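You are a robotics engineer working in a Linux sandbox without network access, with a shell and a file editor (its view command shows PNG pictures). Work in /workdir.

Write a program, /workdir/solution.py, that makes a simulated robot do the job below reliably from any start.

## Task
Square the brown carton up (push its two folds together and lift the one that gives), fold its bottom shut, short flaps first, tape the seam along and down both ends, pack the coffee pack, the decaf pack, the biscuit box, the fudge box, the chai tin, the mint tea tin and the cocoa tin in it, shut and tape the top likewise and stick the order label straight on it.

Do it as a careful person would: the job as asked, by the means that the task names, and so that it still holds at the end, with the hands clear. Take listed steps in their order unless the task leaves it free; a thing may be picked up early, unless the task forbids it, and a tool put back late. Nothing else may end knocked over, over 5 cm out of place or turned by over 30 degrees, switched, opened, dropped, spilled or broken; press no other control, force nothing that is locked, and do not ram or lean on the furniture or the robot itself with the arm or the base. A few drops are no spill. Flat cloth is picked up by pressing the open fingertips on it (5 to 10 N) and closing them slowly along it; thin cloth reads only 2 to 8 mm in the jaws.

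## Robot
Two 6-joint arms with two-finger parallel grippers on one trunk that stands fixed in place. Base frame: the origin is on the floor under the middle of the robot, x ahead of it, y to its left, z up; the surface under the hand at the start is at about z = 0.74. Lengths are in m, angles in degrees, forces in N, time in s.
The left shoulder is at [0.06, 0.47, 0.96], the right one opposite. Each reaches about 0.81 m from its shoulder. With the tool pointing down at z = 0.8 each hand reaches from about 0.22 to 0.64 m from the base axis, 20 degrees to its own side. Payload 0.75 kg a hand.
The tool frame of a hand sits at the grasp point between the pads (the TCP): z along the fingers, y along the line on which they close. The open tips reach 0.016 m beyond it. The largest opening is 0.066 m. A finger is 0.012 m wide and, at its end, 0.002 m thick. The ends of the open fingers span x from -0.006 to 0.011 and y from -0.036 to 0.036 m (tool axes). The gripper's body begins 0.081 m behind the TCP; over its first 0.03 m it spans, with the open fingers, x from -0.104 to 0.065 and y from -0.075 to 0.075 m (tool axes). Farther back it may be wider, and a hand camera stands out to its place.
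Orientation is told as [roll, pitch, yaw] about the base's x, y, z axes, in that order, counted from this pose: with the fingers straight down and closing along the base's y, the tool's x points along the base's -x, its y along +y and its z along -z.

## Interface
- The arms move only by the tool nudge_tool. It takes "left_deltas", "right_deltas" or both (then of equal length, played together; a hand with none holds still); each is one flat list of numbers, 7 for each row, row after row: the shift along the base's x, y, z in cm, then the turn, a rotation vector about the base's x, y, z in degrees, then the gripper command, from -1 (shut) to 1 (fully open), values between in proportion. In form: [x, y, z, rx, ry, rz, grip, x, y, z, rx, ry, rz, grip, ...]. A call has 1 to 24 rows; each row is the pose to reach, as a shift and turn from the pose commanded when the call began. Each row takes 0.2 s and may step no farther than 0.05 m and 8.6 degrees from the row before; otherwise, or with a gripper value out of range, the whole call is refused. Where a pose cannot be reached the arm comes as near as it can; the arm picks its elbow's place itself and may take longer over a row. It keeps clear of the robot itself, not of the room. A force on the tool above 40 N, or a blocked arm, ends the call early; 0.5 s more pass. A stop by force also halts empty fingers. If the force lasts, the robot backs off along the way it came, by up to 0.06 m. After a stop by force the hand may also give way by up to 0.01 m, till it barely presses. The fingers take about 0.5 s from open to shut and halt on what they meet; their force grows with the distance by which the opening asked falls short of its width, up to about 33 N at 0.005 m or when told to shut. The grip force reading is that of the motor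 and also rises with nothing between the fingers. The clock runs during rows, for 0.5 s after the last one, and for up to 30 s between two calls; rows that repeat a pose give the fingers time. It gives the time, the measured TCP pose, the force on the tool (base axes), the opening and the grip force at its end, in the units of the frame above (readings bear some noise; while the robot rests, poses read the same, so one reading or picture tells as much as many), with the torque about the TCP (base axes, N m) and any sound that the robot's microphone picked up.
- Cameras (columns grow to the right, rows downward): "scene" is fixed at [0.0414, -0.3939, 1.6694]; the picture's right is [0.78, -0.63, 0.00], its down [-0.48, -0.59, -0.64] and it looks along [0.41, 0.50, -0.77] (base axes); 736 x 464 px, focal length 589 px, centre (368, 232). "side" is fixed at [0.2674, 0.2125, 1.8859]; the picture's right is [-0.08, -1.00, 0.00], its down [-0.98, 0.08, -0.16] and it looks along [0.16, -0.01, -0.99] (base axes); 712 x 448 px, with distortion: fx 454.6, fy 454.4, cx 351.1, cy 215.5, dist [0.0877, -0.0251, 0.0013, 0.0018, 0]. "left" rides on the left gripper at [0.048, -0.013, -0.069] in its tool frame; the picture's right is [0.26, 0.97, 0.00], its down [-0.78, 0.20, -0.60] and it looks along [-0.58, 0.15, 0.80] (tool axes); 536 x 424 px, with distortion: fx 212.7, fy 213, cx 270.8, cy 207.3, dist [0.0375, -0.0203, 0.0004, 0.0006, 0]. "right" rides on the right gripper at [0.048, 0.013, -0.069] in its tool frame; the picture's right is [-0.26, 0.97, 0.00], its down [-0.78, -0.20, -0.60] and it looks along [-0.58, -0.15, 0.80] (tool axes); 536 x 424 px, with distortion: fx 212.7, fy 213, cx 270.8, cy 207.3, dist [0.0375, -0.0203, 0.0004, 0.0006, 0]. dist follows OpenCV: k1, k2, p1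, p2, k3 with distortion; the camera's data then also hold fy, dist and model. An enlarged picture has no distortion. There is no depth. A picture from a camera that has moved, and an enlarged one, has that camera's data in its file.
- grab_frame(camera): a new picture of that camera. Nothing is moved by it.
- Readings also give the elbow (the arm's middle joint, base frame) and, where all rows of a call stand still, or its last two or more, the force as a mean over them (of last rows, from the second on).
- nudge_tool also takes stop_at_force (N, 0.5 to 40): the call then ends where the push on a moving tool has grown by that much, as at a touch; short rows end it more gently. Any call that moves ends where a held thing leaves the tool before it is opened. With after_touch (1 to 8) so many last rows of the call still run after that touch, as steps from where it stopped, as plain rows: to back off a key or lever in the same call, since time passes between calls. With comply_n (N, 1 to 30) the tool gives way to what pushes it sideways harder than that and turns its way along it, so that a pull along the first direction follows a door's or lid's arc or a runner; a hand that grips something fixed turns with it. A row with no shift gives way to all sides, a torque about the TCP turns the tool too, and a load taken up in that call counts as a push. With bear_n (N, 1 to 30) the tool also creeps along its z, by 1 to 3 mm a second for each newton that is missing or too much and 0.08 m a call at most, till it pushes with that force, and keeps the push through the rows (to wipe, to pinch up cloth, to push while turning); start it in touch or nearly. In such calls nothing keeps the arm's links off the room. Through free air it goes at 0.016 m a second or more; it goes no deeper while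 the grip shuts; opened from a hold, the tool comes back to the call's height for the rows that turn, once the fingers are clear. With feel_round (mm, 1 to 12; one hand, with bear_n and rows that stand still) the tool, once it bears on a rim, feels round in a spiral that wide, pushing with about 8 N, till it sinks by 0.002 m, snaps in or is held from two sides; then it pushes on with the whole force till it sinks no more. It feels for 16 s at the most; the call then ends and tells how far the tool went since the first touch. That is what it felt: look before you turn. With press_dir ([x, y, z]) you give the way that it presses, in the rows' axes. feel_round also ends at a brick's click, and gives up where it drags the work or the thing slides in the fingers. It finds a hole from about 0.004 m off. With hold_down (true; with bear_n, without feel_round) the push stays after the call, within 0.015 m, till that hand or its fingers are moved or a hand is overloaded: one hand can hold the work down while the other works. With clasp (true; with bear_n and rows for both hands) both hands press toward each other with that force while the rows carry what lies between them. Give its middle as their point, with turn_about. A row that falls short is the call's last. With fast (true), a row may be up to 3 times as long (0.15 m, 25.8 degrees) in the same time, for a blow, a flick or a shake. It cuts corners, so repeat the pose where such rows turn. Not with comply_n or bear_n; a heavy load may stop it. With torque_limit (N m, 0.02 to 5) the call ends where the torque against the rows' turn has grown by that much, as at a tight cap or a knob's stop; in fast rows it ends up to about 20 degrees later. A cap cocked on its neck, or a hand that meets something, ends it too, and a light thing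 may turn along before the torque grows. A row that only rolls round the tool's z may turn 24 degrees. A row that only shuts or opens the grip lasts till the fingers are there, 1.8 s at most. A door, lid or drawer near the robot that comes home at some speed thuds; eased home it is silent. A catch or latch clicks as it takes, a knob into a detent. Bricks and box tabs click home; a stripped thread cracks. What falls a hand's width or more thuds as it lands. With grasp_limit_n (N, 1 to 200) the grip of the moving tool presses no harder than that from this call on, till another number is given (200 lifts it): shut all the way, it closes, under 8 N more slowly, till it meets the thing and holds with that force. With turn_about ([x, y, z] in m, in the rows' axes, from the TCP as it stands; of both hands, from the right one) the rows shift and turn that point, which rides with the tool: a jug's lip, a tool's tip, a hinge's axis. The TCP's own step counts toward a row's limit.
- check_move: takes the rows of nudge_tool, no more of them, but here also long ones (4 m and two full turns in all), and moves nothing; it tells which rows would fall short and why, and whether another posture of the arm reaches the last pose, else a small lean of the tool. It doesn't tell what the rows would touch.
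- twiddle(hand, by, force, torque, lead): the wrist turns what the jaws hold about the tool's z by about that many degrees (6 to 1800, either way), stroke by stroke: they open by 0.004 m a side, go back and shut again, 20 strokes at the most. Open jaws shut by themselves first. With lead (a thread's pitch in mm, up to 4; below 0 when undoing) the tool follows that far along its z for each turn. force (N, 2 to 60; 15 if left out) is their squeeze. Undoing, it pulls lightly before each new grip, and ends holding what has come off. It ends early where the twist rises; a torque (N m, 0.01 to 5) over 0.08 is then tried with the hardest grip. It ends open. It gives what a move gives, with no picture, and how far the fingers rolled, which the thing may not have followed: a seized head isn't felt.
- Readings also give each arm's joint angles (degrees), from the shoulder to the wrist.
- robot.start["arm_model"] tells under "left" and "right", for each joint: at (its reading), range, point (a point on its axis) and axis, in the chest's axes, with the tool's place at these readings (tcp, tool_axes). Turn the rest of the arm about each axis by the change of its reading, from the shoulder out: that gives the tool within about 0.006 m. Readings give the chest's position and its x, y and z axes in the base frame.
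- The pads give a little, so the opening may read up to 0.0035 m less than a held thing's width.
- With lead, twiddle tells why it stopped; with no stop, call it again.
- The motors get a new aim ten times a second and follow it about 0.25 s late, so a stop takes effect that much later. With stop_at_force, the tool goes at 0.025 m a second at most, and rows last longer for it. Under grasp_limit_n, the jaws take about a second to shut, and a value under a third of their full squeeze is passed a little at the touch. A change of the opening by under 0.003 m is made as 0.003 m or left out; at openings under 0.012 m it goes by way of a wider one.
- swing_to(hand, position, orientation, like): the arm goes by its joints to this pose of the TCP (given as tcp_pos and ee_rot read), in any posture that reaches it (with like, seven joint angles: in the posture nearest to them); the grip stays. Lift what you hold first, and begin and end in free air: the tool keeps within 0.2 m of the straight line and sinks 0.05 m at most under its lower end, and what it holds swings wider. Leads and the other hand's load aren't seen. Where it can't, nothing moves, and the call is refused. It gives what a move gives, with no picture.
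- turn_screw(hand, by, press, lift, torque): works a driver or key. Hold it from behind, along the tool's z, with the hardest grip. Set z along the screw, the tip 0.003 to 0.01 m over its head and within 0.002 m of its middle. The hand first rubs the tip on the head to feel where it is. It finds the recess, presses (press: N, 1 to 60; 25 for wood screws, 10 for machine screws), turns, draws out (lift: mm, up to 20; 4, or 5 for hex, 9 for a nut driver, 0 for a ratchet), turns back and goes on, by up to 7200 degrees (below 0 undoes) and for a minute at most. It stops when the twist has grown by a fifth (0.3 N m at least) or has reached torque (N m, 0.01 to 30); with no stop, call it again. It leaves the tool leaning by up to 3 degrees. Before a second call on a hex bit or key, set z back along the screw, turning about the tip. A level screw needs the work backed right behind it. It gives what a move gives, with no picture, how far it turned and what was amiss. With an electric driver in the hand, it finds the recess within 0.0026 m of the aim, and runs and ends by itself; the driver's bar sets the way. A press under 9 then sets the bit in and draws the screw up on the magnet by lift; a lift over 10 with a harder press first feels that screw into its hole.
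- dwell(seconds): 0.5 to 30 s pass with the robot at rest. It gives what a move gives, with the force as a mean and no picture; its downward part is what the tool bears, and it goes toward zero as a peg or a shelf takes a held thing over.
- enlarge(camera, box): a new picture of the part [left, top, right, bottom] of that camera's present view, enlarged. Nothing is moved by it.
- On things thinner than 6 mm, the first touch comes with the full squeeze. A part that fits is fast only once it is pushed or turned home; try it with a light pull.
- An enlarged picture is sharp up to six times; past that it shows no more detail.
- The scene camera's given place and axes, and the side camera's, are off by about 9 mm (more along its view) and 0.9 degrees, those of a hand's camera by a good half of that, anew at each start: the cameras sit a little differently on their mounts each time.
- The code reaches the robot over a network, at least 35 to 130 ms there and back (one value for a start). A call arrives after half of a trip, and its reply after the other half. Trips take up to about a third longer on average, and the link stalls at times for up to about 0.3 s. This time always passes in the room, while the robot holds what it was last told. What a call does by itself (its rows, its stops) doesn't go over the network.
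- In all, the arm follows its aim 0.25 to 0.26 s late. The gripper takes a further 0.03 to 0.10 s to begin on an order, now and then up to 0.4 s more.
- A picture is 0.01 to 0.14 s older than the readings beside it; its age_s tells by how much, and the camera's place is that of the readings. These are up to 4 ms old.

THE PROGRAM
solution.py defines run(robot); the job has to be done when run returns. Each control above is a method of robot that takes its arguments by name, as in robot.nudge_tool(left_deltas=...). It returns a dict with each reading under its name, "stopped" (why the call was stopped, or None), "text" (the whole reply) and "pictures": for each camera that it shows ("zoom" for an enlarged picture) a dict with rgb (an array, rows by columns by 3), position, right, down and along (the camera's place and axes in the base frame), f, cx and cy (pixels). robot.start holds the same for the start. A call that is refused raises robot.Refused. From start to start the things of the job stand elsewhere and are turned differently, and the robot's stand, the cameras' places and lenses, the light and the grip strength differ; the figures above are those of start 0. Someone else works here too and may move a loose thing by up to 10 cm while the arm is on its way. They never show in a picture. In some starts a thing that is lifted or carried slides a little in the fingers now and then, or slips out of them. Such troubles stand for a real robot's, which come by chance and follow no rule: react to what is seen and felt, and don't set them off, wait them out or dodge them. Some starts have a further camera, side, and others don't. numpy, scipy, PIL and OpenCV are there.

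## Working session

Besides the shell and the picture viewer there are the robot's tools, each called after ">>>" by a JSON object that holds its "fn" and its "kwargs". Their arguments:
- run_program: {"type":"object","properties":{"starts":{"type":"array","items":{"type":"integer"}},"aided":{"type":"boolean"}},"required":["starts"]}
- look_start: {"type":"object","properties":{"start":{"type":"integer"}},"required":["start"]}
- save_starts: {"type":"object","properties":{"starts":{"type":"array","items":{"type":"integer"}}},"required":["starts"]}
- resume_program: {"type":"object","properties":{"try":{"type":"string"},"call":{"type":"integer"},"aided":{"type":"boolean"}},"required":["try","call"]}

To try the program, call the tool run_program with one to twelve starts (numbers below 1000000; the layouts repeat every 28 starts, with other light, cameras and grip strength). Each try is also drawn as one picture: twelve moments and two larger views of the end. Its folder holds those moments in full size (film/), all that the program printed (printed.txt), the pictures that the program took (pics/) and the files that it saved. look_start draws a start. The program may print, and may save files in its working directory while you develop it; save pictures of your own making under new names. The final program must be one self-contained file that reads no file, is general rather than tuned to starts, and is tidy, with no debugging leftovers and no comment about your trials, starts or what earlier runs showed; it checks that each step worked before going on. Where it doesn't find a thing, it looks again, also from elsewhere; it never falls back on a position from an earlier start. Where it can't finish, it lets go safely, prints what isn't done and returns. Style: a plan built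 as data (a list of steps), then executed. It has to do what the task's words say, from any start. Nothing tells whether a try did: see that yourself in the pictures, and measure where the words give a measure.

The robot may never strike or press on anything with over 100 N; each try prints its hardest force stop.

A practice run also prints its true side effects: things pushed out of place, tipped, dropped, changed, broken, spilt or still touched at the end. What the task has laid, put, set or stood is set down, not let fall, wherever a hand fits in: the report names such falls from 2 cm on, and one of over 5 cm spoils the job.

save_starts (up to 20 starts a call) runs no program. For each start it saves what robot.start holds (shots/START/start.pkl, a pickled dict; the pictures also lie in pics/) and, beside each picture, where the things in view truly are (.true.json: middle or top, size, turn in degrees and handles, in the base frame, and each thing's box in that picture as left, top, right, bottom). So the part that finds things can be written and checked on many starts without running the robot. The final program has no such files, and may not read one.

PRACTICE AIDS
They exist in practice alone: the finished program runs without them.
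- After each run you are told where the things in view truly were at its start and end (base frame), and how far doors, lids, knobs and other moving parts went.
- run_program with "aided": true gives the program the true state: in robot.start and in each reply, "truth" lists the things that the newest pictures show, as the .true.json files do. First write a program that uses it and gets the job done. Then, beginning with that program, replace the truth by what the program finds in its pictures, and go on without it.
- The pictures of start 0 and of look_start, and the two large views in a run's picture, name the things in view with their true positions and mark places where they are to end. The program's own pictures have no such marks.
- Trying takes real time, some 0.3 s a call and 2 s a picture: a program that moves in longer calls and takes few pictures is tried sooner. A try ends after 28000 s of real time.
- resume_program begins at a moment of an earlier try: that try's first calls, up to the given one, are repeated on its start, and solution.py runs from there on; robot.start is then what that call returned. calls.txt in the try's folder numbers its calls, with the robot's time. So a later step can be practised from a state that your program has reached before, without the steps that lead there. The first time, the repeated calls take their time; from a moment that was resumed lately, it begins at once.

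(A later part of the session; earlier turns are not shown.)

```bash
cd /workdir; cat src/job.py src/fold.py
```

```text
# ---------------------------------------------------------------- the job: looking

# pairs of places from which the two hands look round: x, y, z and turns about x, y, z from pointing down
SURVEY = [((0.36, 0.39, 0.91, -40, -5, 90), (0.51, -0.01, 0.95, 35, -30, 75)),
          ((0.46, 0.13, 1.11, -50, -30, 90), (0.47, -0.44, 0.92, 35, 5, 90)),
          ((0.40, 0.12, 0.94, 15, -30, 60), (0.30, -0.41, 0.94, 25, -20, 90)),
          ((0.43, 0.22, 0.90, -50, 20, 0), (0.49, -0.41, 0.91, 45, -10, 0)),
          ((0.44, 0.16, 0.90, 0, -10, -90), (0.45, -0.25, 1.00, 45, -25, -90)),
          ((0.30, 0.24, 0.92, -20, -30, -90), (0.33, -0.36, 1.03, 0, -15, 0)),
          ((0.36, 0.32, 0.90, -40, -20, -15), (0.45, -0.03, 0.92, 40, 5, 30)),
          ((0.36, 0.35, 1.03, 0, -10, 0), (0.35, -0.02, 0.99, 5, -25, 30))]
# the table, the beam that carries the arms, and what stands at the table's back
ROOM = [(Pose((0.5, 0, TABLE - 0.1)), (1.2, 2.4, 0.2)), (Pose((0, 0, 0.7)), (0.3, 1.2, 0.28)), (Pose((0.86, 0.1, 0.87)), (0.2, 0.7, 0.26))]
UNSEEN = (Pose((0.5, 0, TABLE)), (0.6, 1.6, 0.16))  # what may stand on the table before it has been looked over
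SPOT = vec(0.39, -0.05)  # where both hands reach all round the carton


class Eyes:
    """Keeps track of where the things are."""

    def __init__(self, robot):
        self.rig = Rig(robot, self.obstacles)
        self.arms = self.left, self.right = self.rig.arms
        self.carton, self.gun, self.label = Carton(), tape_gun(), order_label()
        self.goods = {item.name: item for item in goods()}
        self.things = [self.gun, self.label, *self.goods.values()]
        self.gun_home = self.held = self.holding = None
        self.attempt = 0

    def obstacles(self, *but):
        if self.carton.pose is None:
            return ROOM + [UNSEEN]
        return ROOM + [block for thing in [self.carton] + self.things if thing not in but for block in thing.bulk()]

    def look_round(self):
        views = []
        for pair in SURVEY:
            poses = [Pose(p[:3], rot(X, p[3]) @ rot(Y, p[4]) @ rot(Z, p[5]) @ DOWN) for p in pair]
            self.rig.travel({arm: [pose, pose] for arm, pose in zip(self.arms, poses)}, grip=1)
            views += [self.rig.look(arm) for arm in self.arms]
        return views

    def survey(self):
        """Looks the table over, finds the things and learns the arms' and cameras' errors from them."""
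        views, flat = self.look_round(), flat_carton()
        for arm in self.arms:
            study_hand(arm, [view for view in views if view.arm is arm])
        calibrate(self.arms, views, self.gun, flat, list(self.goods.values()))
        for arm in self.arms:
            arm.read(self.rig.reply)
            arm.aim = arm.pose
        if flat.pose is None:
            raise Failed("the carton isn't found")
        flat.arrange(vec(*flat.state[:2], wrap(flat.state[2], 180)))
        self.carton.arrange(np.r_[(flat.pose @ (Y * WIDTH / 2))[:2], flat.state[2], FLAT, np.zeros(8)])
        for thing in self.things:
            if thing.pose is None:
                self.pick_out(thing, views, BENCH)
        for thing in self.things:
            if thing.pose is None:
                self.find(thing)
        self.gun_home = self.gun.state

    def are_found(self):
        return self.gun_home is not None

    def pick_out(self, thing, views, area):
        """Searches an area for a thing; leaves it where it was thought to be unless it is found."""
        known = thing.state, thing.pose
        others = [other for other in self.things if other is not thing and other.pose and other.on_table]
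        avoid = [(other.pose @ other.foot, other.size[1] / 2 + 0.012) for other in others]
        if self.carton.pose and not self.carton.lying and thing in self.things:
            avoid += [(self.carton.pose @ (x * X), 0.1) for x in (-0.04, 0.04)]
        place, fit = search(views, thing, area, avoid)
        if fit > 0.45:
            thing.arrange(place)
            if refine(views, thing) > 0.45:
                return True
        thing.state, thing.pose = known
        return False

    def confirm(self, thing, views):
        """Updates a thing's place from fresh pictures; false if they don't show it thereabouts."""
        known = thing.state
        if thing is self.carton:
            sigma = np.r_[0.02, 0.02, 6, np.zeros(9)]
            stays = match(views, thing, sigma) > 0.8 and np.all(np.abs(thing.state - known) <= sigma * 0.7)
            thing.arrange(known)
            return stays
        if refine(views, thing) > 0.7:
            return True
        thing.arrange(known)
        return self.pick_out(thing, views, around(known, 0.13))

    def seek(self, thing):
        """Looks for a thing where it was, from several sides, and then all over the table; gives whether it is found."""
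        if thing.pose:
            target = thing.pose @ (Z * thing.size[2])
            for arm in sorted(self.arms, key=lambda arm: norm(arm.shoulder - target)):
                for swing in (0, 50, -50):
                    toward = rot(Z, swing) @ unit((arm.shoulder - target) * vec(1, 1, 0))
                    pose = self.rig.vantage(arm, target, [target + out * toward + up * Z for out, up in ((0.08, 0.25), (0.18, 0.25), (0.2, 0.35))])
                    if pose:
                        self.rig.travel({arm: [pose, pose]}, grip=1)
                        if self.pick_out(thing, [self.rig.look(arm)], around(thing.state, 0.15)):
                            return True
        return self.pick_out(thing, self.look_over(), BENCH)

    def find(self, thing):
        if thing is self.carton:
            self.watch()
        elif not self.seek(thing):
            raise Failed("the %s isn't found" % thing.name)

    def look_over(self):
        """Pictures of the whole table from high up."""
        views = []
        for arm in self.arms:
            for x, y in ((0.6, 0.05), (0.3, 0.05), (0.33, 0.5), (0.6, 0.45)):
                target = vec(x, y * arm.side, TABLE)
                pose = self.rig.vantage(arm, target, [vec(0.6 * x + 0.12, (0.5 * y + 0.17) * arm.side, z) for z in (1.16, 1.1, 1.2)])
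                if pose:
                    self.rig.travel({arm: [pose, pose]}, grip=1)
                    views.append(self.rig.look(arm))
        return views

    def stand_back(self, *arms, forward=0.0):
        """Takes hands to where they are out of the way and see the carton."""
        target, poses = self.carton.pose.p + 0.02 * Z, {}
        for arm in arms:
            eyes = [vec(target[0] + x + forward, target[1] + y * arm.side, z) for x, y, z in
                    ((-0.04, 0.3, 1.14), (-0.04, 0.3, 1.08), (-0.06, 0.24, 1.16), (-0.1, 0.36, 1.1), (0, 0.36, 1.05))]
            poses[arm] = [self.rig.vantage(arm, target, eyes)] * 2
            if poses[arm][0] is None:
                raise Failed("the %s hand can't see the carton" % arm.name)
        self.rig.travel(poses, grip=1)

    def watch(self, *arms):
        """Looks at the carton and fits its place and its folds; gives the pictures."""
        carton, arms, views = self.carton, arms or self.arms, []
        known = carton.state
        sigma = np.r_[0.04, 0.04, 12, 30 if carton.lying else 3, np.zeros(4), np.full(4, 0 if carton.lying else 20)]
        for forward in (0, 0.14, -0.1):
            self.stand_back(*arms, forward=forward)
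            views += [self.rig.look(arm) for arm in arms]
            for turn in (0, 35, -35, 70, -70):
                carton.arrange(known + turn * (np.arange(12) == 2))
                if match(views, carton, sigma) > 0.85 and refine(views, carton, sigma / 4) > 0.6:
                    return views
            carton.arrange(known)
            views = views[-len(arms):]
        raise Failed("the carton isn't as it should be")

    def stays(self, thing, paths):
        """Takes open hands along {arm: [pose, ...]} as long as a look from each pose shows a thing where it was."""
        first = thing.pose
        for poses in zip(*paths.values()):
            self.rig.travel({arm: [pose] for arm, pose in zip(paths, poses)}, grip=1)
            self.rig.settle(*paths, within=0.003)
            for _ in range(3):
                last = thing.pose
                if not self.confirm(thing, [self.rig.look(arm) for arm in paths]):
                    self.find(thing)
                    return False
                if last.is_near(thing.pose, 0.004, 3):
                    break
            if not first.is_near(thing.pose, 0.015, 8):
                return False
        return True

    def approach(self, thing, plan):
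        """Brings the hands to where they begin on a thing; `plan` gives their paths and whatever else it has chosen, which is handed on."""
        for _ in range(5):
            paths, choice = plan()
            if self.stays(thing, paths):
                return choice
        raise Failed("the %s doesn't stay put" % thing.name)

    def set_down(self, arm, pose, opening, speed=0.05):
        """Lowers what a hand holds onto what is to bear it, and opens the jaws so far."""
        thing, arm.weight = arm.holds, 0.0
        self.rig.push(arm, pose, speed=speed, hold=1)
        thing.on_table = True
        arm.carry()
        self.rig.grip(arm, opening, hold=2)


def best_of(options, what):
    """The choice with the highest score among (score, choice); a score of None rules it out."""
    options = [option for option in options if option[0] is not None]
    if not options:
        raise Failed("there is no way to " + what)
    return max(options, key=lambda option: option[0])[1]


def ease(arm, poses, room=None, enough=10.0):
    """How much an arm has to spare at the tightest of some poses, up to enough; None if it can't take them all."""
    spare = enough
    for pose in poses:
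        spare = min(spare, arm.slack(pose))
        if spare < 1:
            return None
    if np.abs(np.diff([arm.postures(pose)[0][0] for pose in poses], axis=0)).max(initial=0) > 140:
        return None
    if room:
        spare = min(spare, min(room(pose) for pose in poses) / 0.001 + 1)
    return spare if spare >= 1 else None


def less(score, cost):
    return None if score is None else score - cost
# ---------------------------------------------------------------- the job: the carton


def on_flap(top, outward, along, fold, radius, off=0.0):
    """A point on an upper flap's outer face, or so far off it, and that face's normal; `outward` tells which flap."""
    hinge = outward * (vec(LENGTH, WIDTH, 0) + BOARD) / 2 + along + Z * (HINGES[int(outward[1] != 0)] - HINGES[1])
    c, s = math.cos(math.radians(fold)), math.sin(math.radians(fold))
    normal = outward * c + Z * s
    return top @ (hinge + radius * (Z * c - outward * s) + (BOARD + off) * normal), top.R @ normal


def pinch(flap, along, depth, skew, roll):
    """The tool pose that has a flap between the pads, so far from its free edge."""
    return flap.pose @ Pose((along, 0, FLAP - depth), tool_axes(rot(Y, skew) @ -Z, roll * Y))


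class Folder(Eyes):
    """Squares, moves, folds and turns the carton."""

    def square(self):
        """Pushes the flat carton's folds together, raises the one that gives and creases the tube open.

        It gives only to a push between its two layers, so the fingertips find their height from the table.
        """
        rig, left, right, carton = self.rig, self.left, self.right, self.carton
        base = lambda: Pose(vec(*carton.state[:2], TABLE), rot(Z, carton.state[2]))

        def fence(shear, x):
            up = np.interp(shear, [62, 100], [0, 0.065])
            axes = tool_axes(lean(np.interp(shear, [30, 62, 100], [18, 24, 58]), -90), Y)
            return base() @ fingertip(vec(x, 0.124 - up / math.tan(math.radians(shear)), 0.004 + up), axes, -0.004)

        def straddle(shear, forward, up=0.0):
            fold = vec(0, -0.117, 0.003 + up) - WIDTH * rot(X, -shear) @ Y
            return base() @ fingertip(fold, rot(X, np.interp(shear, [10, 90], [15, 40])) @ tool_axes(lean(forward, 0), Y), -0.033)

        def plan():
            shear, across = carton.state[SHEAR] if carton.state[SHEAR] > 6 else FLAT, base().R[:, 1]
            room = rig.clearance(left, 0.008, self.obstacles(carton)[1:])
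            stand = lambda x: fence(shear, x).shifted(0.008 * across + 0.003 * Z)
            places = [(less(ease(left, [stand(x), fence(100, x)], room), 100 * abs(x)), x) for x in (0, -0.015, 0.015, -0.03, 0.03)]
            if all(score is None for score, _ in places):
                self.fetch(min(self.goods.values(), key=lambda item: item.gap(stand(0).p)))
                return plan()
            x = best_of(places, "hold the carton's fold")
            forward = best_of([(less(ease(right, [straddle(s, f) for s in (FLAT, 60, 133)], enough=5), abs(f - 8) / 10), f)
                               for f in (0, 8, 15, 22, 30, 38)], "reach the carton's fold")
            return {left: [stand(x).shifted(0.075 * Z)], right: [straddle(shear, forward).shifted(0.07 * Z - 0.013 * across)]}, (shear, x, forward)

        def squeeze(*shears):
            """Takes the fingers along with the folds; gives how far they are apart in the end."""
            rig.follow({left: [fence(s, x) for s in shears], right: [straddle(s, forward, up) for s in shears]}, speed=0.07, touching=self.arms,
                       loads={left: [-0.85 * (push(s) @ across) * across - np.interp(s, [55, 62], [4, 0]) * Z for s in shears],
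                              right: [push(s) for s in shears]})
            return norm(left.pose @ vec(0.0025, 0, 0.016) - right.pose @ vec(0.0025, -0.033, 0.016))

        first, x, forward = self.approach(carton, plan)
        across, up = base().R[:, 1], (0, -0.0015, 0.0015, 0)[self.attempt]
        ready = {left: fence(first, x).shifted(0.008 * across + 0.003 * Z), right: straddle(first, forward).shifted(-0.013 * across)}
        push = lambda s: (base().R @ unit(LENGTH * Y + WIDTH * rot(X, -s) @ Y) * np.interp(s, [10, 20, 45, 90], [21, 15, 8, 3])
                          - np.interp(s, [80, 100], [0, 6]) * Z)
        rig.grip(left, 0.008, grasp_limit_n=200)
        rig.follow({arm: [pose] for arm, pose in ready.items()}, speed=0.1)
        rig.settle(left, right, within=0.003)
        if first == FLAT:
            rig.follow({left: [ready[left].shifted(-0.005 * Z)], right: [ready[right].shifted(-0.011 * Z)]},
                       loads=dict.fromkeys(self.arms, -2 * Z), speed=0.03, touching=self.arms)
            up += (right.pose @ vec(0.0025, -0.033, 0.016))[2] - TABLE - 0.006 * math.sin(math.radians(forward))
            rig.move(right, ready[right].shifted(up * Z), speed=0.03)
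            rig.settle(right, within=0.001)
        rig.follow({left: [fence(first, x)], right: [straddle(first, forward, up)]}, loads={left: -4 * Z}, speed=0.03, touching=self.arms)
        apart = squeeze(first, first)
        if first == FLAT and not 0.005 < apart - squeeze(10, 20, 30) < 0.026:
            squeeze(20, 10, first)
            rig.follow({arm: [pose, pose.shifted(0.08 * Z)] for arm, pose in ready.items()}, touching=self.arms)
            raise Failed("the fold doesn't give")
        squeeze(*[s for s in (10, 20, 30, 40, 50, 55, 62, 70, 80, 90, 100) if s > (30 if first == FLAT else first)])
        rig.push(left, left.aim.shifted(0.02 * across), left.aim.shifted(0.14 * across + 0.06 * Z), speed=0.2)
        rig.push(right, *[straddle(s, forward) for s in (110, 120, 133)], load=[push(s) for s in (110, 120, 133)], speed=0.07)
        rig.wait(8)
        rig.push(right, *[straddle(s, forward) for s in (125, 115, 105, 95, 85)], load=np.outer([-5, -5, -4, -2, 0], Z), speed=0.08)
        rig.move(right, right.aim.back(0.06))
        carton.expect(SHEAR, 88)
        self.watch()

    def is_square(self):
        return abs(self.carton.state[SHEAR] - 90) < 10

    def carry_by_flap(self, options, way, what):
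        """Pinches a flap in the easiest of some manners and takes the carton along a way.

        A manner is (cost, arm, flap, how far the pinch may bend it at first, along, depth, skew, roll).
        """
        rig, carton = self.rig, self.carton
        hover = lambda pose, distance: pose.back(distance).shifted(0.02 * Z)

        def plan():
            scored, around = [], self.obstacles(carton)
            for cost, arm, number, bend, *manner in options:
                flap = carton.pieces[number]
                pose = pinch(flap, *manner)
                first = pose.turned(flap.pose.R[:, 0], bend)
                poses = [place @ carton.pose.inv() @ pose for place in way()]
                score = ease(arm, [hover(first, 0.06), first] + poses + [poses[-1].back(0.06)], enough=4)
                beside = [block for piece in carton.pieces[4:] if piece is not flap for block in piece.bulk()]
                if score and ease(arm, [first], rig.clearance(arm, 0.045, beside)) and ease(arm, poses, rig.clearance(arm, 0.045, around)):
                    scored.append((score - cost, (arm, first, pose)))
            arm, first, _ = choice = best_of(scored, what)
            return {arm: [hover(first, 0.045)]}, choice

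        arm, first, pose = self.approach(carton, plan)
        rig.move(arm, first, speed=0.08, grip=jaws(0.045))
        if rig.grip(arm, 0, grasp_limit_n=200) < 0.0008:
            raise Failed("the flap isn't between the fingers")
        rig.push(arm, *[place @ carton.pose.inv() @ pose for place in way()], speed=0.1, spin=35)
        rig.grip(arm, 0.04, hold=2)
        rig.move(arm, arm.aim.back(0.06))

    def stand_up(self):
        """Stands the tube on the work spot with its bottom flaps up."""
        carton = self.carton
        end = Pose(vec(*SPOT, TABLE + HINGES[1] + FLAP), np.column_stack([Y, X, -Z]))
        half = vec(LENGTH / 2 + BOARD, WIDTH / 2 + BOARD, HINGES[1] + FLAP)

        def way():
            poses = [carton.pose.toward(end, t) for t in np.linspace(0, 1, 17)]
            return [Pose(vec(*pose.p[:2], TABLE + np.abs(pose.R[2]) @ half + 0.04), pose.R) for pose in poses] + [end]

        self.carry_by_flap([(abs(skew - 30) / 10 + 80 * along - bend / 4, arm, LOWER[1], bend, -arm.side * along, 0.012, -arm.side * skew, roll)
                            for arm, bend, along, skew, roll in product(self.arms, (0, -8, -14), (0, 0.025, 0.06), (30, 45), (1, -1))],
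                           way, "stand the carton up")
        carton.lying = False
        carton.arrange(np.r_[SPOT, 90, 90, np.zeros(8)])
        self.watch()

    def is_standing(self):
        return not self.carton.lying

    def shift(self, yaw, lift):
        """Brings the carton onto the work spot at a yaw, by an upright long flap."""
        carton = self.carton
        end = lambda: Pose(vec(*SPOT, carton.pose.p[2]), rot(Z, yaw))
        way = lambda: [carton.pose.toward(end(), t).shifted(lift * Z) for t in np.linspace(0, 1, 7)] + [end()]
        for _ in range(4):
            if carton.pose.is_near(end(), 0.015, 5) or self.are_folded(LONG, 25):
                return
            self.carry_by_flap([(abs(skew) / 20 + abs(carton.state[flap]) / 3, arm, flap, 0, 0, 0.016, skew, roll) for arm in self.arms
                                for flap in LONG for skew in (0, -20, 20, -35, 35) for roll in (1, -1)], way, "move the carton")
            carton.expect([0, 1, 2], [*SPOT, yaw])
            self.watch()
        raise Failed("the carton doesn't get to the work spot")

    def fold_short(self, most, slants):
        """Folds both short flaps in, past level, and holds them there till the creases keep them down."""
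        rig, carton = self.rig, self.carton

        def hand(arm, fold, off=0.0):
            top = carton.top.turned(Z, 180 * (carton.state[2] < 0))
            point, normal = on_flap(top, arm.side * X, -0.042 * Y, fold, 0.055, off)
            slant = np.tan(np.radians([np.interp(fold, [0, most], slants), 25]))
            return fingertip(point, top.R @ tool_axes(-vec(arm.side * slant[0], slant[1], 1), X)), normal

        def sweep(folds, force):
            rig.follow({arm: [hand(arm, fold)[0] for fold in folds] for arm in self.arms}, speed=0.08, touching=self.arms,
                       loads={arm: [-force(fold) * hand(arm, fold)[1] for fold in folds] for arm in self.arms})

        first = lambda: min(0, *carton.state[SHORT])
        self.approach(carton, lambda: ({arm: [hand(arm, first(), 0.03)[0].shifted(0.06 * Z)] for arm in self.arms}, None))
        rig.follow({arm: [arm.aim] * 3 + [hand(arm, first(), 0.014)[0]] for arm in self.arms}, grips=dict.fromkeys(self.arms, -1), grasp_limit_n=200)
        rig.settle(*self.arms, within=0.003)
        sweep(np.linspace(first(), most, 14), lambda fold: np.interp(fold, [0, 70], [0, 6.5]))
        rig.wait(8)
        sweep(np.linspace(most - 15, most / 2, 5), lambda fold: np.interp(fold, [most / 2 + 15, most - 15], [0, 3]))
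        rig.follow({arm: [arm.aim.shifted(0.14 * Z)] for arm in self.arms})
        carton.expect(SHORT, 0.61 * most)
        self.watch()

    def are_folded(self, flaps, least):
        return self.carton.state[flaps].min() > least

    def trap_short(self):
        """Wedges the springy short flaps down and folds one long flap over them, which then keeps them in."""
        rig, left, right, carton = self.rig, self.left, self.right, self.carton
        wedge = lambda: carton.top @ fingertip(vec(0.052, 0.015, -0.008), rot(Y, -20) @ tool_axes(lean(12, 90), -X), -0.034)

        def hand(fold):
            pose = max((fingertip(vec(0.097, (WIDTH + BOARD) / 2, 0.055), tool_axes(lean(45, 180), roll * Y)) for roll in (1, -1)), key=lambda p: p.R[2, 0])
            return carton.top @ pose.turned(X, fold, Y * (WIDTH + BOARD) / 2)

        first = lambda: hand(carton.state[LONG[0]])
        self.approach(carton, lambda: ({left: [wedge().shifted(0.14 * Z)], right: [first().back(0.065)]}, None))
        rig.follow({left: [wedge().shifted(0.06 * Z)], right: [first()]}, speed=0.08, grips={right: jaws(0.033)})
        if rig.grip(right, 0, grasp_limit_n=200) < 0.0008:
            raise Failed("the flap isn't between the fingers")
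        rig.push(left, wedge(), load=-3 * Z)
        rig.push(right, *map(hand, (10, 20, 30, 45)), load=-4 * Z, spin=25)
        rig.push(left, wedge().shifted(0.14 * Z), wedge().shifted(0.15 * Z + 0.1 * Y), speed=0.12)
        rig.push(right, hand(55), hand(70), load=-4 * Z, spin=25)
        rig.wait(4)
        rig.push(right, hand(55), hand(40), spin=25)
        rig.grip(right, 0.033, hold=2)
        rig.move(right, hand(40).back(0.07))
        carton.expect(LONG[0], 40)
        self.watch()

    def fold_long(self):
        """Folds both long flaps shut; the left hand stays on them, a finger on each.

        Stiff flaps are folded together, each backing the other; one that is creased is pinned down first.
        """
        rig, left, right, carton = self.rig, self.left, self.right, self.carton

        def hand(arm, share, off=0.0):
            first = carton.state[LONG[arm is right]]
            fold = np.interp(share, [0, 1], [np.interp(first, [-90, 0, 8, 48], [-90, 0, 0, 38]), 90])
            point, normal = on_flap(carton.top, arm.side * Y, X * (-0.027 if arm is left else -0.05), fold, np.interp(fold, [0, 45], [0.076, 0.064]), off)
            axes = carton.top.R @ tool_axes(lean(45 if arm is left else 52, -90 * arm.side), -X)
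            return fingertip(point, axes, -0.033 * (arm is left)), normal * np.clip(0.2 + 4.5 * share, 0, 1)

        def sweep(shares, forces):
            rig.follow({arm: [hand(arm, share)[0] for share in shares[arm]] for arm in self.arms}, speed=0.06, touching=self.arms,
                       loads={arm: [-force * hand(arm, share)[1] for share in shares[arm]] for arm, force in zip(self.arms, forces)})

        self.approach(carton, lambda: ({arm: [hand(arm, 0, 0.04)[0].shifted(0.04 * Z)] for arm in self.arms}, None))
        rig.follow({arm: [arm.aim] * 2 + [hand(arm, 0, 0.014)[0]] for arm in self.arms}, grips={right: -1}, grasp_limit_n=200)
        rig.settle(left, right, within=0.003)
        before, shares = carton.pose, np.linspace(0, 1, 10)
        if carton.state[LONG[0]] > 20:
            sweep({left: shares, right: [0]}, (7, 0))
            sweep({left: [1], right: shares}, (14, 7))
        else:
            sweep({left: shares, right: shares}, (7, 7))
        pivot = left.aim @ vec(0.0025, -0.033, 0.016)
        way = [left.aim.turned(carton.top.R[:, 1], 7, pivot).turned(Z, turn, pivot) for turn in (0, 13, 26, 38)] + [left.aim.turned(Z, 38, pivot)]
        rig.push(left, *way, load=np.outer([-7, -7, -7, -7, -15], Z), spin=25)
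        self.holding = left.aim
        rig.move(right, right.aim.shifted(0.015 * Z), right.aim.back(0.12).shifted(0.03 * Z))
        carton.expect(UPPER, 90)
        self.watch(right)
        if not (self.are_folded(LONG, 80) and before.is_near(carton.pose, 0.02, 6)):
            raise Failed("a long flap isn't held down")

    def turn_over(self):
        """Takes the carton between two fingertips below its middle, so that it swings over as it is lifted, and sets it down."""
        rig, carton = self.rig, self.carton

        def hand(arm, x, height, roll, off=0.0):
            along = lean(79, -90 * arm.side)
            axes = tool_axes(along, rot(along, roll * arm.side) @ (-arm.side * X))
            return carton.pose @ fingertip(vec(x, arm.side * (WIDTH / 2 + BOARD + off), TABLE + height - carton.pose.p[2]), axes)

        def go(*way, force=6.0, **options):
            rig.follow({arm: [hand(arm, *point) for point in way] for arm in self.arms}, speed=0.1, touching=self.arms,
                       loads={arm: -arm.side * force * carton.pose.R[:, 1] for arm in self.arms}, **options)

        self.approach(carton, lambda: ({arm: [hand(arm, 0.012, 0.15, 55, 0.06)] for arm in self.arms}, None))
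        rig.follow({arm: [arm.aim] * 3 + [hand(arm, 0.012, 0.101, 55, 0.012)] for arm in self.arms}, grips=dict.fromkeys(self.arms, -1), grasp_limit_n=200)
        rig.settle(*self.arms)
        go((0.012, 0.101, 55), hold=1)
        go((0.012, 0.21, 55))
        go((0.027, 0.21, 125), (0.042, 0.21, 170))
        go((0.042, 0.15, 170), hold=4)
        go((0.002, 0.12, 170), (-0.018, 0.0905, 170))
        go((-0.018, 0.0905, 170, 0.005), (-0.018, 0.11, 170, 0.04), (-0.018, 0.16, 170, 0.06), force=0.0)

    def is_open_side_up(self):
        """Whether the carton stands with its taped side out of sight."""
        carton = self.carton
        carton.expect(LOWER + UPPER, [90] * 4 + [0] * 4)
        if taped_share(self.watch(), carton.top.shifted((FLAP - BOARD) * Z), SEAM) > 0.5:
            carton.expect(LOWER + UPPER, [0] * 4 + [90] * 4)
        return not self.are_folded(LONG, 45)
```

```bash
cd /workdir; cat src/pack.py src/label.py src/plan.py
```

```text
# ---------------------------------------------------------------- the job: packing

PACKING_YAW, FLOOR, WORK_RADIUS = -55, -0.0965, 0.165
SLOTS = {"coffee pack": (-0.055, 0.058), "decaf pack": (0.055, 0.058), "biscuit box": (-0.045, -0.058), "fudge box": (0.06, -0.058),
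         "chai tin": (0.06, -0.003), "mint tea tin": (0, -0.003), "cocoa tin": (-0.06, -0.003)}


def way_down(pose):
    """The poses by which a hand comes to a good."""
    return [pose.back(0.08).shifted(0.025 * Z), pose.back(0.022).shifted(0.015 * Z), pose]


def pushed_round(item, end, side, angle):
    """A good's pose once a push on a long side, near an end, has turned it so far."""
    pivot = -end * X * (0.27 * norm(item.size[:2])) ** 2 / (item.size[0] / 2 - 0.011)
    return item.pose.turned(Z, -end * side * angle, item.pose @ pivot)


def way_round(item, end, side, angle, axes):
    """The poses by which shut fingers with these axes push a good round."""
    def hand(share, off=0.0, up=0.0):
        pose = pushed_round(item, end, side, angle * share)
        off += 0.006 + max(0.0, 0.014 * side * pose.R[:, 1] @ axes[:, 2] / -axes[2, 2])
        return fingertip(pose @ (item.size * vec(end / 2, side / 2, 1) + vec(-0.011 * end, side * off, up - 0.014)), axes)
    return [hand(0, 0.01, 0.03).back(0.06), hand(0, 0.01, 0.025), hand(0, 0.01), *map(hand, np.linspace(0, 1, 5)), hand(1, 0.008, 0.02).back(0.05)]


def way_in(arm, top, item, grasp):
    """The best way of a good from above the carton into its slot, with its score; goods along a wall go in tilted."""
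    (x, y), options = SLOTS[item.name], []
    row = round(y / 0.06)
    for yaw, tilt, dx in product((0, 180), (20, 24, 28) if row else (0,), (0, -0.008, 0.008)):
        slot = Pose((x + dx, y, FLOOR + 0.003), rot(Z, yaw)).turned(X, row * tilt, vec(0, y - row * item.size[1] / 2, FLOOR + 0.003))
        hull = slot @ grasp @ HAND_HULL
        fit = (vec(LENGTH, WIDTH) / 2 - np.abs(hull[hull[:, 2] < FLAP + 0.012, :2])).min()
        if fit > 0.005:
            low = top @ slot @ grasp
            above = [low.shifted(0.22 * Z).turned(np.cross(low.p - arm.shoulder, Z), turn) for turn in (0, 10, 20, 30)]
            way = [next((pose for pose in above if arm.slack(pose) > 5), above[-1]), low.shifted(0.11 * Z), low]
            options.append((less(ease(arm, way, enough=6), abs(dx) / 0.01 + tilt / 15 - min(fit, 0.012) / 0.0015), way))
    return max((option for option in options if option[0] is not None), key=lambda option: option[0], default=None)


def packing_carton():
    """The carton as it is to stand for packing."""
    carton = Carton()
    carton.lying = False
    carton.arrange(np.r_[SPOT, PACKING_YAW, 90, np.full(4, 90), np.zeros(4)])
    return carton


class Packer(Taper):
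    """Moves the goods."""

    def picks(self, item, blocks, pose=None):
        """The free ways to take a good by its long sides: (score, (arm, the good's turn that the grasp is told in, grasp))."""
        spare = 0.4 * (item.size[0] - item.size[1])
        for arm in self.arms:
            room = self.rig.clearance(arm, 0.064, blocks)
            for along, tilt, yaw in product({0.0, -spare, spare}, (0, -12, 12, -24, 24, -33, 33, -41, 41, -48, 48), range(0, 360, item.period)):
                turn, grasp = Pose(R=rot(Z, yaw)), fingertip(vec(along, 0, item.size[2] - 0.018), tool_axes(lean(tilt, 0), Y))
                way = way_down((pose or item.pose) @ turn @ grasp)
                score = ease(arm, way[::-1]) and room(way[0]) > 0.01 and ease(arm, way[:0:-1], room, 8)
                if score:
                    yield score - abs(along) / 0.01 - 2 * (tilt / 30) ** 2, (arm, turn, grasp)

    def turns(self, item, blocks):
        """The free ways to turn a good on the table so that it can then be gripped: (score, (arm, manner))."""
        for end, side, angle in product((1, -1), (1, -1), (25, 40, 55, 70)):
            pose = pushed_round(item, end, side, angle)
            then = gap_to(blocks[1:], pose @ item.balls[:, :3]) > 0.028 and sorted(score for score, _ in self.picks(item, blocks, pose))
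            for arm in self.arms if then else []:
                room, out = self.rig.clearance(arm, 0, blocks), unit((item.pose.p - arm.shoulder) * vec(1, 1, 0))
                for tilt, roll in product((15, 25, 33, 40), (1, -1)):
                    manner = end, side, angle, tool_axes(out * math.tan(math.radians(tilt)) - Z, roll * np.cross(Z, out))
                    way = way_round(item, *manner)
                    score = ease(arm, way) and ease(arm, way, room, 6)
                    if score:
                        yield score + then[-1] + min(len(then), 12) / 2 - tilt / 8 - angle / 30, (arm, manner)

    def plan_packing(self, item, carton):
        """The best pick that takes a good straight into a carton, if there is one."""
        best = (-np.inf, None)
        for score, (arm, turn, grasp) in sorted(self.picks(item, self.obstacles(item, self.carton) + carton.bulk()), key=lambda pick: -pick[0]):
            way = score + 14 > best[0] and way_in(arm, carton.top, item, grasp)
            if way and score + way[0] > best[0]:
                best = (score + way[0], (arm, turn, grasp))
        return best[1]

    def lift(self, item, choose):
        """Takes a good up by the pick that `choose` gives; gives the arm that has it."""
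        rig = self.rig

        def plan():
            arm, turn, grasp = pick = choose()
            self.stand_back(rig.other(arm))
            return {arm: way_down(item.pose @ turn @ grasp)[:2]}, pick

        arm, turn, grasp = self.approach(item, plan)
        way = way_down(item.pose @ turn @ grasp)
        rig.move(arm, way[1], way[2], speed=0.08)
        if not -0.008 < rig.grip(arm, 0, hold=9, grasp_limit_n=12) - item.size[1] < 0.007:
            raise Failed("the %s isn't between the fingers" % item.name)
        item.on_table = False
        arm.carry(item, grasp.inv())
        rig.push(arm, way[1], way[0], speed=0.1)
        return arm

    def turn(self, item):
        """Turns a far good with a fingertip till it points to the arm."""
        rig = self.rig

        def plan():
            arm, manner = best_of(self.turns(item, self.obstacles(item)), "reach the " + item.name)
            self.stand_back(rig.other(arm))
            return {arm: way_round(item, *manner)[:2]}, (arm, manner)

        arm, manner = self.approach(item, plan)
        way = way_round(item, *manner)
        rig.grip(arm, 0, grasp_limit_n=200)
        rig.move(arm, way[1], way[2], speed=0.06)
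        rig.push(arm, *way[3:], speed=0.04)
        item.arrange(place_of(pushed_round(item, *manner[:3])))
        self.find(item)

    def spare_place(self, arm, busy):
        """The hand's way to a free place, outside some circles, from where the good that it holds can be packed."""
        item, carton, blocks = arm.holds, self.carton, self.obstacles()[1:]
        room, came_from = self.rig.clearance(arm, 0.066, blocks), item.state
        busy = busy + [(SPOT, WORK_RADIUS + 0.06)] + [(carton.state[:2] + (0, y), 0.13) for y in (-0.3, 0.17) if carton.lying]
        spots = [vec(x, y, TABLE) for x in np.arange(0.29, 0.63, 0.025) for y in np.arange(-0.45, 0.56, 0.025)
                 if all(norm(at - (x, y)) > radius for at, radius in busy)]
        cost = lambda spot: (norm(spot[:2] - came_from[:2]) - 5 * min(gap_to(blocks, [spot]), 0.09)
                             + 3 * max(0.55, min(norm((spot - other.shoulder)[:2]) for other in self.arms)))
        for spot in sorted(spots, key=cost)[:80]:
            for yaw in range(0, 360, 30):
                item.arrange([*spot[:2], yaw])
                way = way_down(item.pose @ arm.in_hand.inv())
                free = gap_to(blocks, item.pose @ item.balls[:, :3]) > 0.045 and ease(arm, way[::-1])
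                if free and (ease(arm, way, room) or 0) > 7 and self.plan_packing(item, packing_carton()):
                    return way
        raise Failed("there is no place for the " + item.name)

    def put_aside(self, arm, *busy):
        way = self.spare_place(arm, list(busy))
        self.rig.travel({arm: way[:2]})
        self.rig.settle(arm)
        self.set_down(arm, way[2], 0.066)
        self.rig.move(arm, way[1], way[0], speed=0.12)

    def can_move(self, item, blocks):
        return any(self.picks(item, blocks)) or any(self.turns(item, blocks))

    def fetch(self, item):
        """Brings a good to where it is out of the way and easier to pack from, or else the neighbour that hems it in."""
        busy = []
        if not self.can_move(item, self.obstacles(item)):
            busy.append((item.state[:2], 0.25))
            near = sorted((other for other in self.goods.values() if other is not item and other.on_table and other.gap(item.state) < 0.2
                           and self.can_move(other, self.obstacles(other))), key=lambda other: other.gap(item.state))
            item = next((other for other in near if self.can_move(item, self.obstacles(item, other))), (near + [item])[0])
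        if any(self.picks(item, self.obstacles(item))):
            self.put_aside(self.lift(item, lambda: best_of(self.picks(item, self.obstacles(item)), "take the " + item.name)), *busy)
        else:
            self.turn(item)

    def in_the_way(self):
        """The goods that lie where the carton is to be worked on, or that no hand could get at once it stands there."""
        blocks = ROOM + packing_carton().bulk()
        return [item for item in self.goods.values() if item.gap(SPOT) < WORK_RADIUS or not self.can_move(item, blocks)]

    def make_room(self):
        for item in self.in_the_way():
            for _ in range(3):
                if item in self.in_the_way():
                    self.fetch(item)

    def has_room(self):
        return not self.in_the_way()

    def pack(self, name):
        rig, item, carton = self.rig, self.goods[name], self.carton

        def choose():
            for _ in range(4):
                pick = self.plan_packing(item, carton)
                if pick:
                    return pick
                self.fetch(item)
            raise Failed("there is no way to pack the " + name)

        arm = self.lift(item, choose)
        way = way_in(arm, carton.top, item, arm.in_hand.inv())[1]
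        rig.travel({arm: way[:1]})
        if not self.confirm(carton, [rig.look(rig.other(arm))]):
            raise Failed("the carton has moved")
        rig.move(arm, way[1], speed=0.12)
        rig.settle(arm)
        self.set_down(arm, way[2], item.size[1] + 0.008, speed=0.08)
        item.on_table = False
        rig.push(arm, way[1], way[0], speed=0.12)

    def sees_inside(self, item):
        """Looks down into the carton for a good."""
        floor = self.carton.top @ Pose(FLOOR * Z)
        for arm in self.arms:
            for x, y, z in ((0, 0.01, 0.34), (-0.05, 0.04, 0.33), (0.03, 0.07, 0.33)):
                pose = self.rig.vantage(arm, floor.p, [floor.p + vec(x, y * arm.side, z)])
                if pose:
                    self.rig.travel({arm: [pose, pose]}, grip=1)
                    place, fit = search([self.rig.look(arm)], item, around(floor.p, 0.11))
                    if fit > 0.4 and np.all(np.abs(floor.inv() @ vec(*place[:2], TABLE))[:2] < (LENGTH / 2, WIDTH / 2)):
                        return True
            self.stand_back(arm)
        return False

    def is_packed(self, name):
        """Looks for a good where it was left, in the carton or on the table, and if it isn't seen there, in the other place."""
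        item = self.goods[name]
        here, there = (self.seek, self.sees_inside) if item.on_table else (self.sees_inside, self.seek)
        if not here(item) and there(item):
            item.on_table = not item.on_table
        return not item.on_table
# ---------------------------------------------------------------- the job: the label

LABEL_PLACE = Pose((0, -0.043, BOARD / 2))  # on the carton's top, beside the seam
LABEL_BEND = vec(-0.019, 0, 0)  # where the label bends when its free end is raised


class Labeller(Packer):
    """Takes the label from its feeder and sticks it on."""

    def take_label(self):
        """Pinches the label's free end, bending it up, and peels the label off its feeder."""
        rig, right, label = self.rig, self.right, self.label
        sheet = lambda: label.pose @ Pose(label.size[2] * Z)
        beside = lambda frame, grip, *way: [frame @ Pose((x, 0, z)) @ grip for x, z in way]
        coming, leaving = [(-0.08, 0.05), (-0.04, -0.012), (-0.004, -0.012)], [(-0.02, 0.004), (-0.07, 0.045), (-0.09, 0.105)]

        def plan():
            room, options = rig.clearance(right, 0.03, self.obstacles(label)), []
            for tilt, skew, roll in product((30, 35, 42), (10, -10, 20, -20, 30, -30), (1, -1)):
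                grip = Pose(LABEL_BEND, rot(Y, tilt)) @ fingertip(-0.022 * X, rot(Z, skew) @ tool_axes(X, roll * Z))
                scores = [ease(right, beside(sheet(), grip, *coming, *leaving), room),
                          ease(right, beside(self.carton.top @ LABEL_PLACE, grip, (0.024, 0.1), (0, 0), (-0.06, 0.04)))]
                options.append((less(all(scores) and sum(scores) or None, abs(tilt - 35) / 3 + abs(skew) / 10), grip))
            grip = best_of(options, "take the label")
            return {right: beside(sheet(), grip, coming[0])}, grip

        self.stand_back(self.left)
        grip = self.approach(label, plan)
        rig.move(right, right.aim, right.aim, *beside(sheet(), grip, coming[1]), grip=jaws(0.03), speed=0.1, grasp_limit_n=200)
        rig.settle(right)
        rig.move(right, *beside(sheet(), grip, coming[2]), speed=0.05)
        rig.settle(right)
        rig.push(right, sheet() @ grip, grip=-1, hold=3)
        right.carry(label, (Pose(label.size[2] * Z) @ grip).inv())
        rig.push(right, *beside(sheet(), grip, *leaving))

    def stick_label(self):
        """Lays the hanging label down from its far end, holds it with one finger while the other hand lets go, and smooths it."""
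        rig, left, right = self.rig, self.left, self.right
        place = lambda: self.carton.top @ LABEL_PLACE
        grip = Pose(-self.label.size[2] * Z) @ right.in_hand.inv()
        hand = lambda *way: [place() @ Pose((x, 0, z)) @ grip for x, z in way]
        finger = lambda x, z=0.0: place() @ fingertip(vec(x, 0, z), tool_axes(lean(52, -80), -X))
        rig.travel({right: hand((0.024, 0.11))}, speed=0.15, spin=30)
        if not self.confirm(self.carton, [rig.look(left)]):
            self.watch(left)
        rig.move(right, *hand((0.024, 0.077)), speed=0.1)
        rig.settle(right)
        rig.push(right, *hand((0.024, 0.052), (0.008, 0.027), (-0.001, 0.007)))
        right.carry()
        rig.travel({left: [finger(0.03, 0.05), finger(0.03, 0.015)]}, grip=-1)
        rig.settle(left)
        rig.push(left, finger(0.03), load=-8 * Z)
        rig.grip(right, 0.01, hold=2)
        rig.push(right, *hand((-0.016, 0.007), (-0.034, 0.009), (-0.064, 0.04)))
        rig.move(left, finger(0.03, 0.03))
        self.stand_back(right)
        rig.move(left, finger(0.045, 0.015))
        rig.push(left, finger(0.045), finger(0.0), finger(-0.045), load=-8 * Z)
        rig.move(left, finger(-0.045, 0.05))

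    def is_labelled(self):
        """Whether the label lies flat and straight on the carton's top."""
        self.stand_back(*self.arms)
        views, top = [self.rig.look(arm) for arm in self.arms], self.carton.top @ Pose(Z * BOARD / 2)
        stuck = order_label(top.p[2] - TABLE)
        if not self.pick_out(stuck, views, around(top.p, 0.1)):
            return False
        return abs(wrap(stuck.state[2] - self.carton.state[2], 90)) < 6
# ---------------------------------------------------------------- the plan


class Job(Labeller):
    def let_go(self):
        """Draws the hands back from whatever they are at, and sets down what they still hold."""
        rig = self.rig
        for arm in self.arms:
            if arm.holds and arm.holds is not self.label and arm.opening < 0.01:
                arm.holds.on_table = True
                arm.carry()
            if not arm.holds:
                rig.grip(arm, max(0.04, arm.opening), grasp_limit_n=200)
            room, pose = rig.clearance(arm, arm.opening), arm.aim
            ways = [[pose.back(0.05).shifted(0.03 * Z)], [pose.shifted(0.06 * Z)], [pose.back(0.04)], [pose.shifted(0.1 * Z), pose.shifted(0.2 * Z)]]
            way = max((way for way in ways if ease(arm, way)), default=[pose],
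                      key=lambda way: min(room(way[-1]), 0.02) + min(room(pose.toward(way[0], 0.5)), 0.01))
            rig.move(arm, *way, speed=0.1)
        for arm in self.arms:
            if arm.holds in self.goods.values():
                self.put_aside(arm)
        if not self.gun.on_table:
            self.put_gun()

    def recover(self):
        self.let_go()
        if self.carton.pose:
            self.watch()


SHUT_AND_TAPE = [(Job.fold_long,), (Job.take_gun,), (Job.tape, 0.07, 0.055), (Job.put_gun,)]
# stages: what is to be done, the steps that do it, and the check that tells whether it is
PLAN = [
    ("find the things", [(Job.survey,)], (Job.are_found,)),
    ("make room for the carton", [(Job.make_room,)], (Job.has_room,)),
    ("square the carton up", [(Job.square,)], (Job.is_square,)),
    ("stand it up", [(Job.stand_up,)], (Job.is_standing,)),
    ("fold the bottom's short flaps", [(Job.shift, 90, 0.02), (Job.fold_short, 150, (45, 0))], (Job.are_folded, SHORT, 70)),
    ("shut and tape the bottom", [(Job.shift, -18, 0.02), *SHUT_AND_TAPE], (Job.is_taped,)),
    ("turn the carton over", [(Job.turn_over,)], (Job.is_open_side_up,)),
    *[("pack the " + name, [(Job.watch,), (Job.shift, PACKING_YAW, 0.003), (Job.pack, name)], (Job.is_packed, name)) for name in SLOTS],
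    ("fold the top's short flaps", [(Job.watch,), (Job.shift, -68, 0.003), (Job.fold_short, 122, (32, 8))], (Job.are_folded, SHORT, 55)),
    ("fold a long flap over them", [(Job.trap_short,)], (Job.are_folded, LONG[:1], 25)),
    ("shut and tape the top", [(Job.shift, -18, 0.003), *SHUT_AND_TAPE], (Job.is_taped,)),
    ("stick the label on", [(Job.take_label,), (Job.stick_label,)], (Job.is_labelled,)),
]
TRIES = 4


def do_stage(job, name, steps, check):
    """Does a stage's steps till its check is passed; after a mishap, the check tells whether they are still needed."""
    call = lambda step, *arguments: step(job, *arguments)
    for job.attempt in range(TRIES):
        try:
            if job.attempt:
                job.recover()
                if call(*check):
                    return True
            for step in steps:
                call(*step)
            if call(*check):
                return True
            print("%s: it didn't work" % name)
        except (Failed, job.rig.robot.Refused) as trouble:
            print("%s: %s" % (name, trouble))
    return False


def run(robot):
    job = Job(robot)
    for done, stage in enumerate(PLAN):
        if not do_stage(job, *stage):
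            print("Not done: " + "; ".join(name for name, _, _ in PLAN[done:]))
            try:
                job.let_go()
            except (Failed, robot.Refused) as trouble:
                print("letting go: %s" % trouble)
            return
    print("Done.")
```

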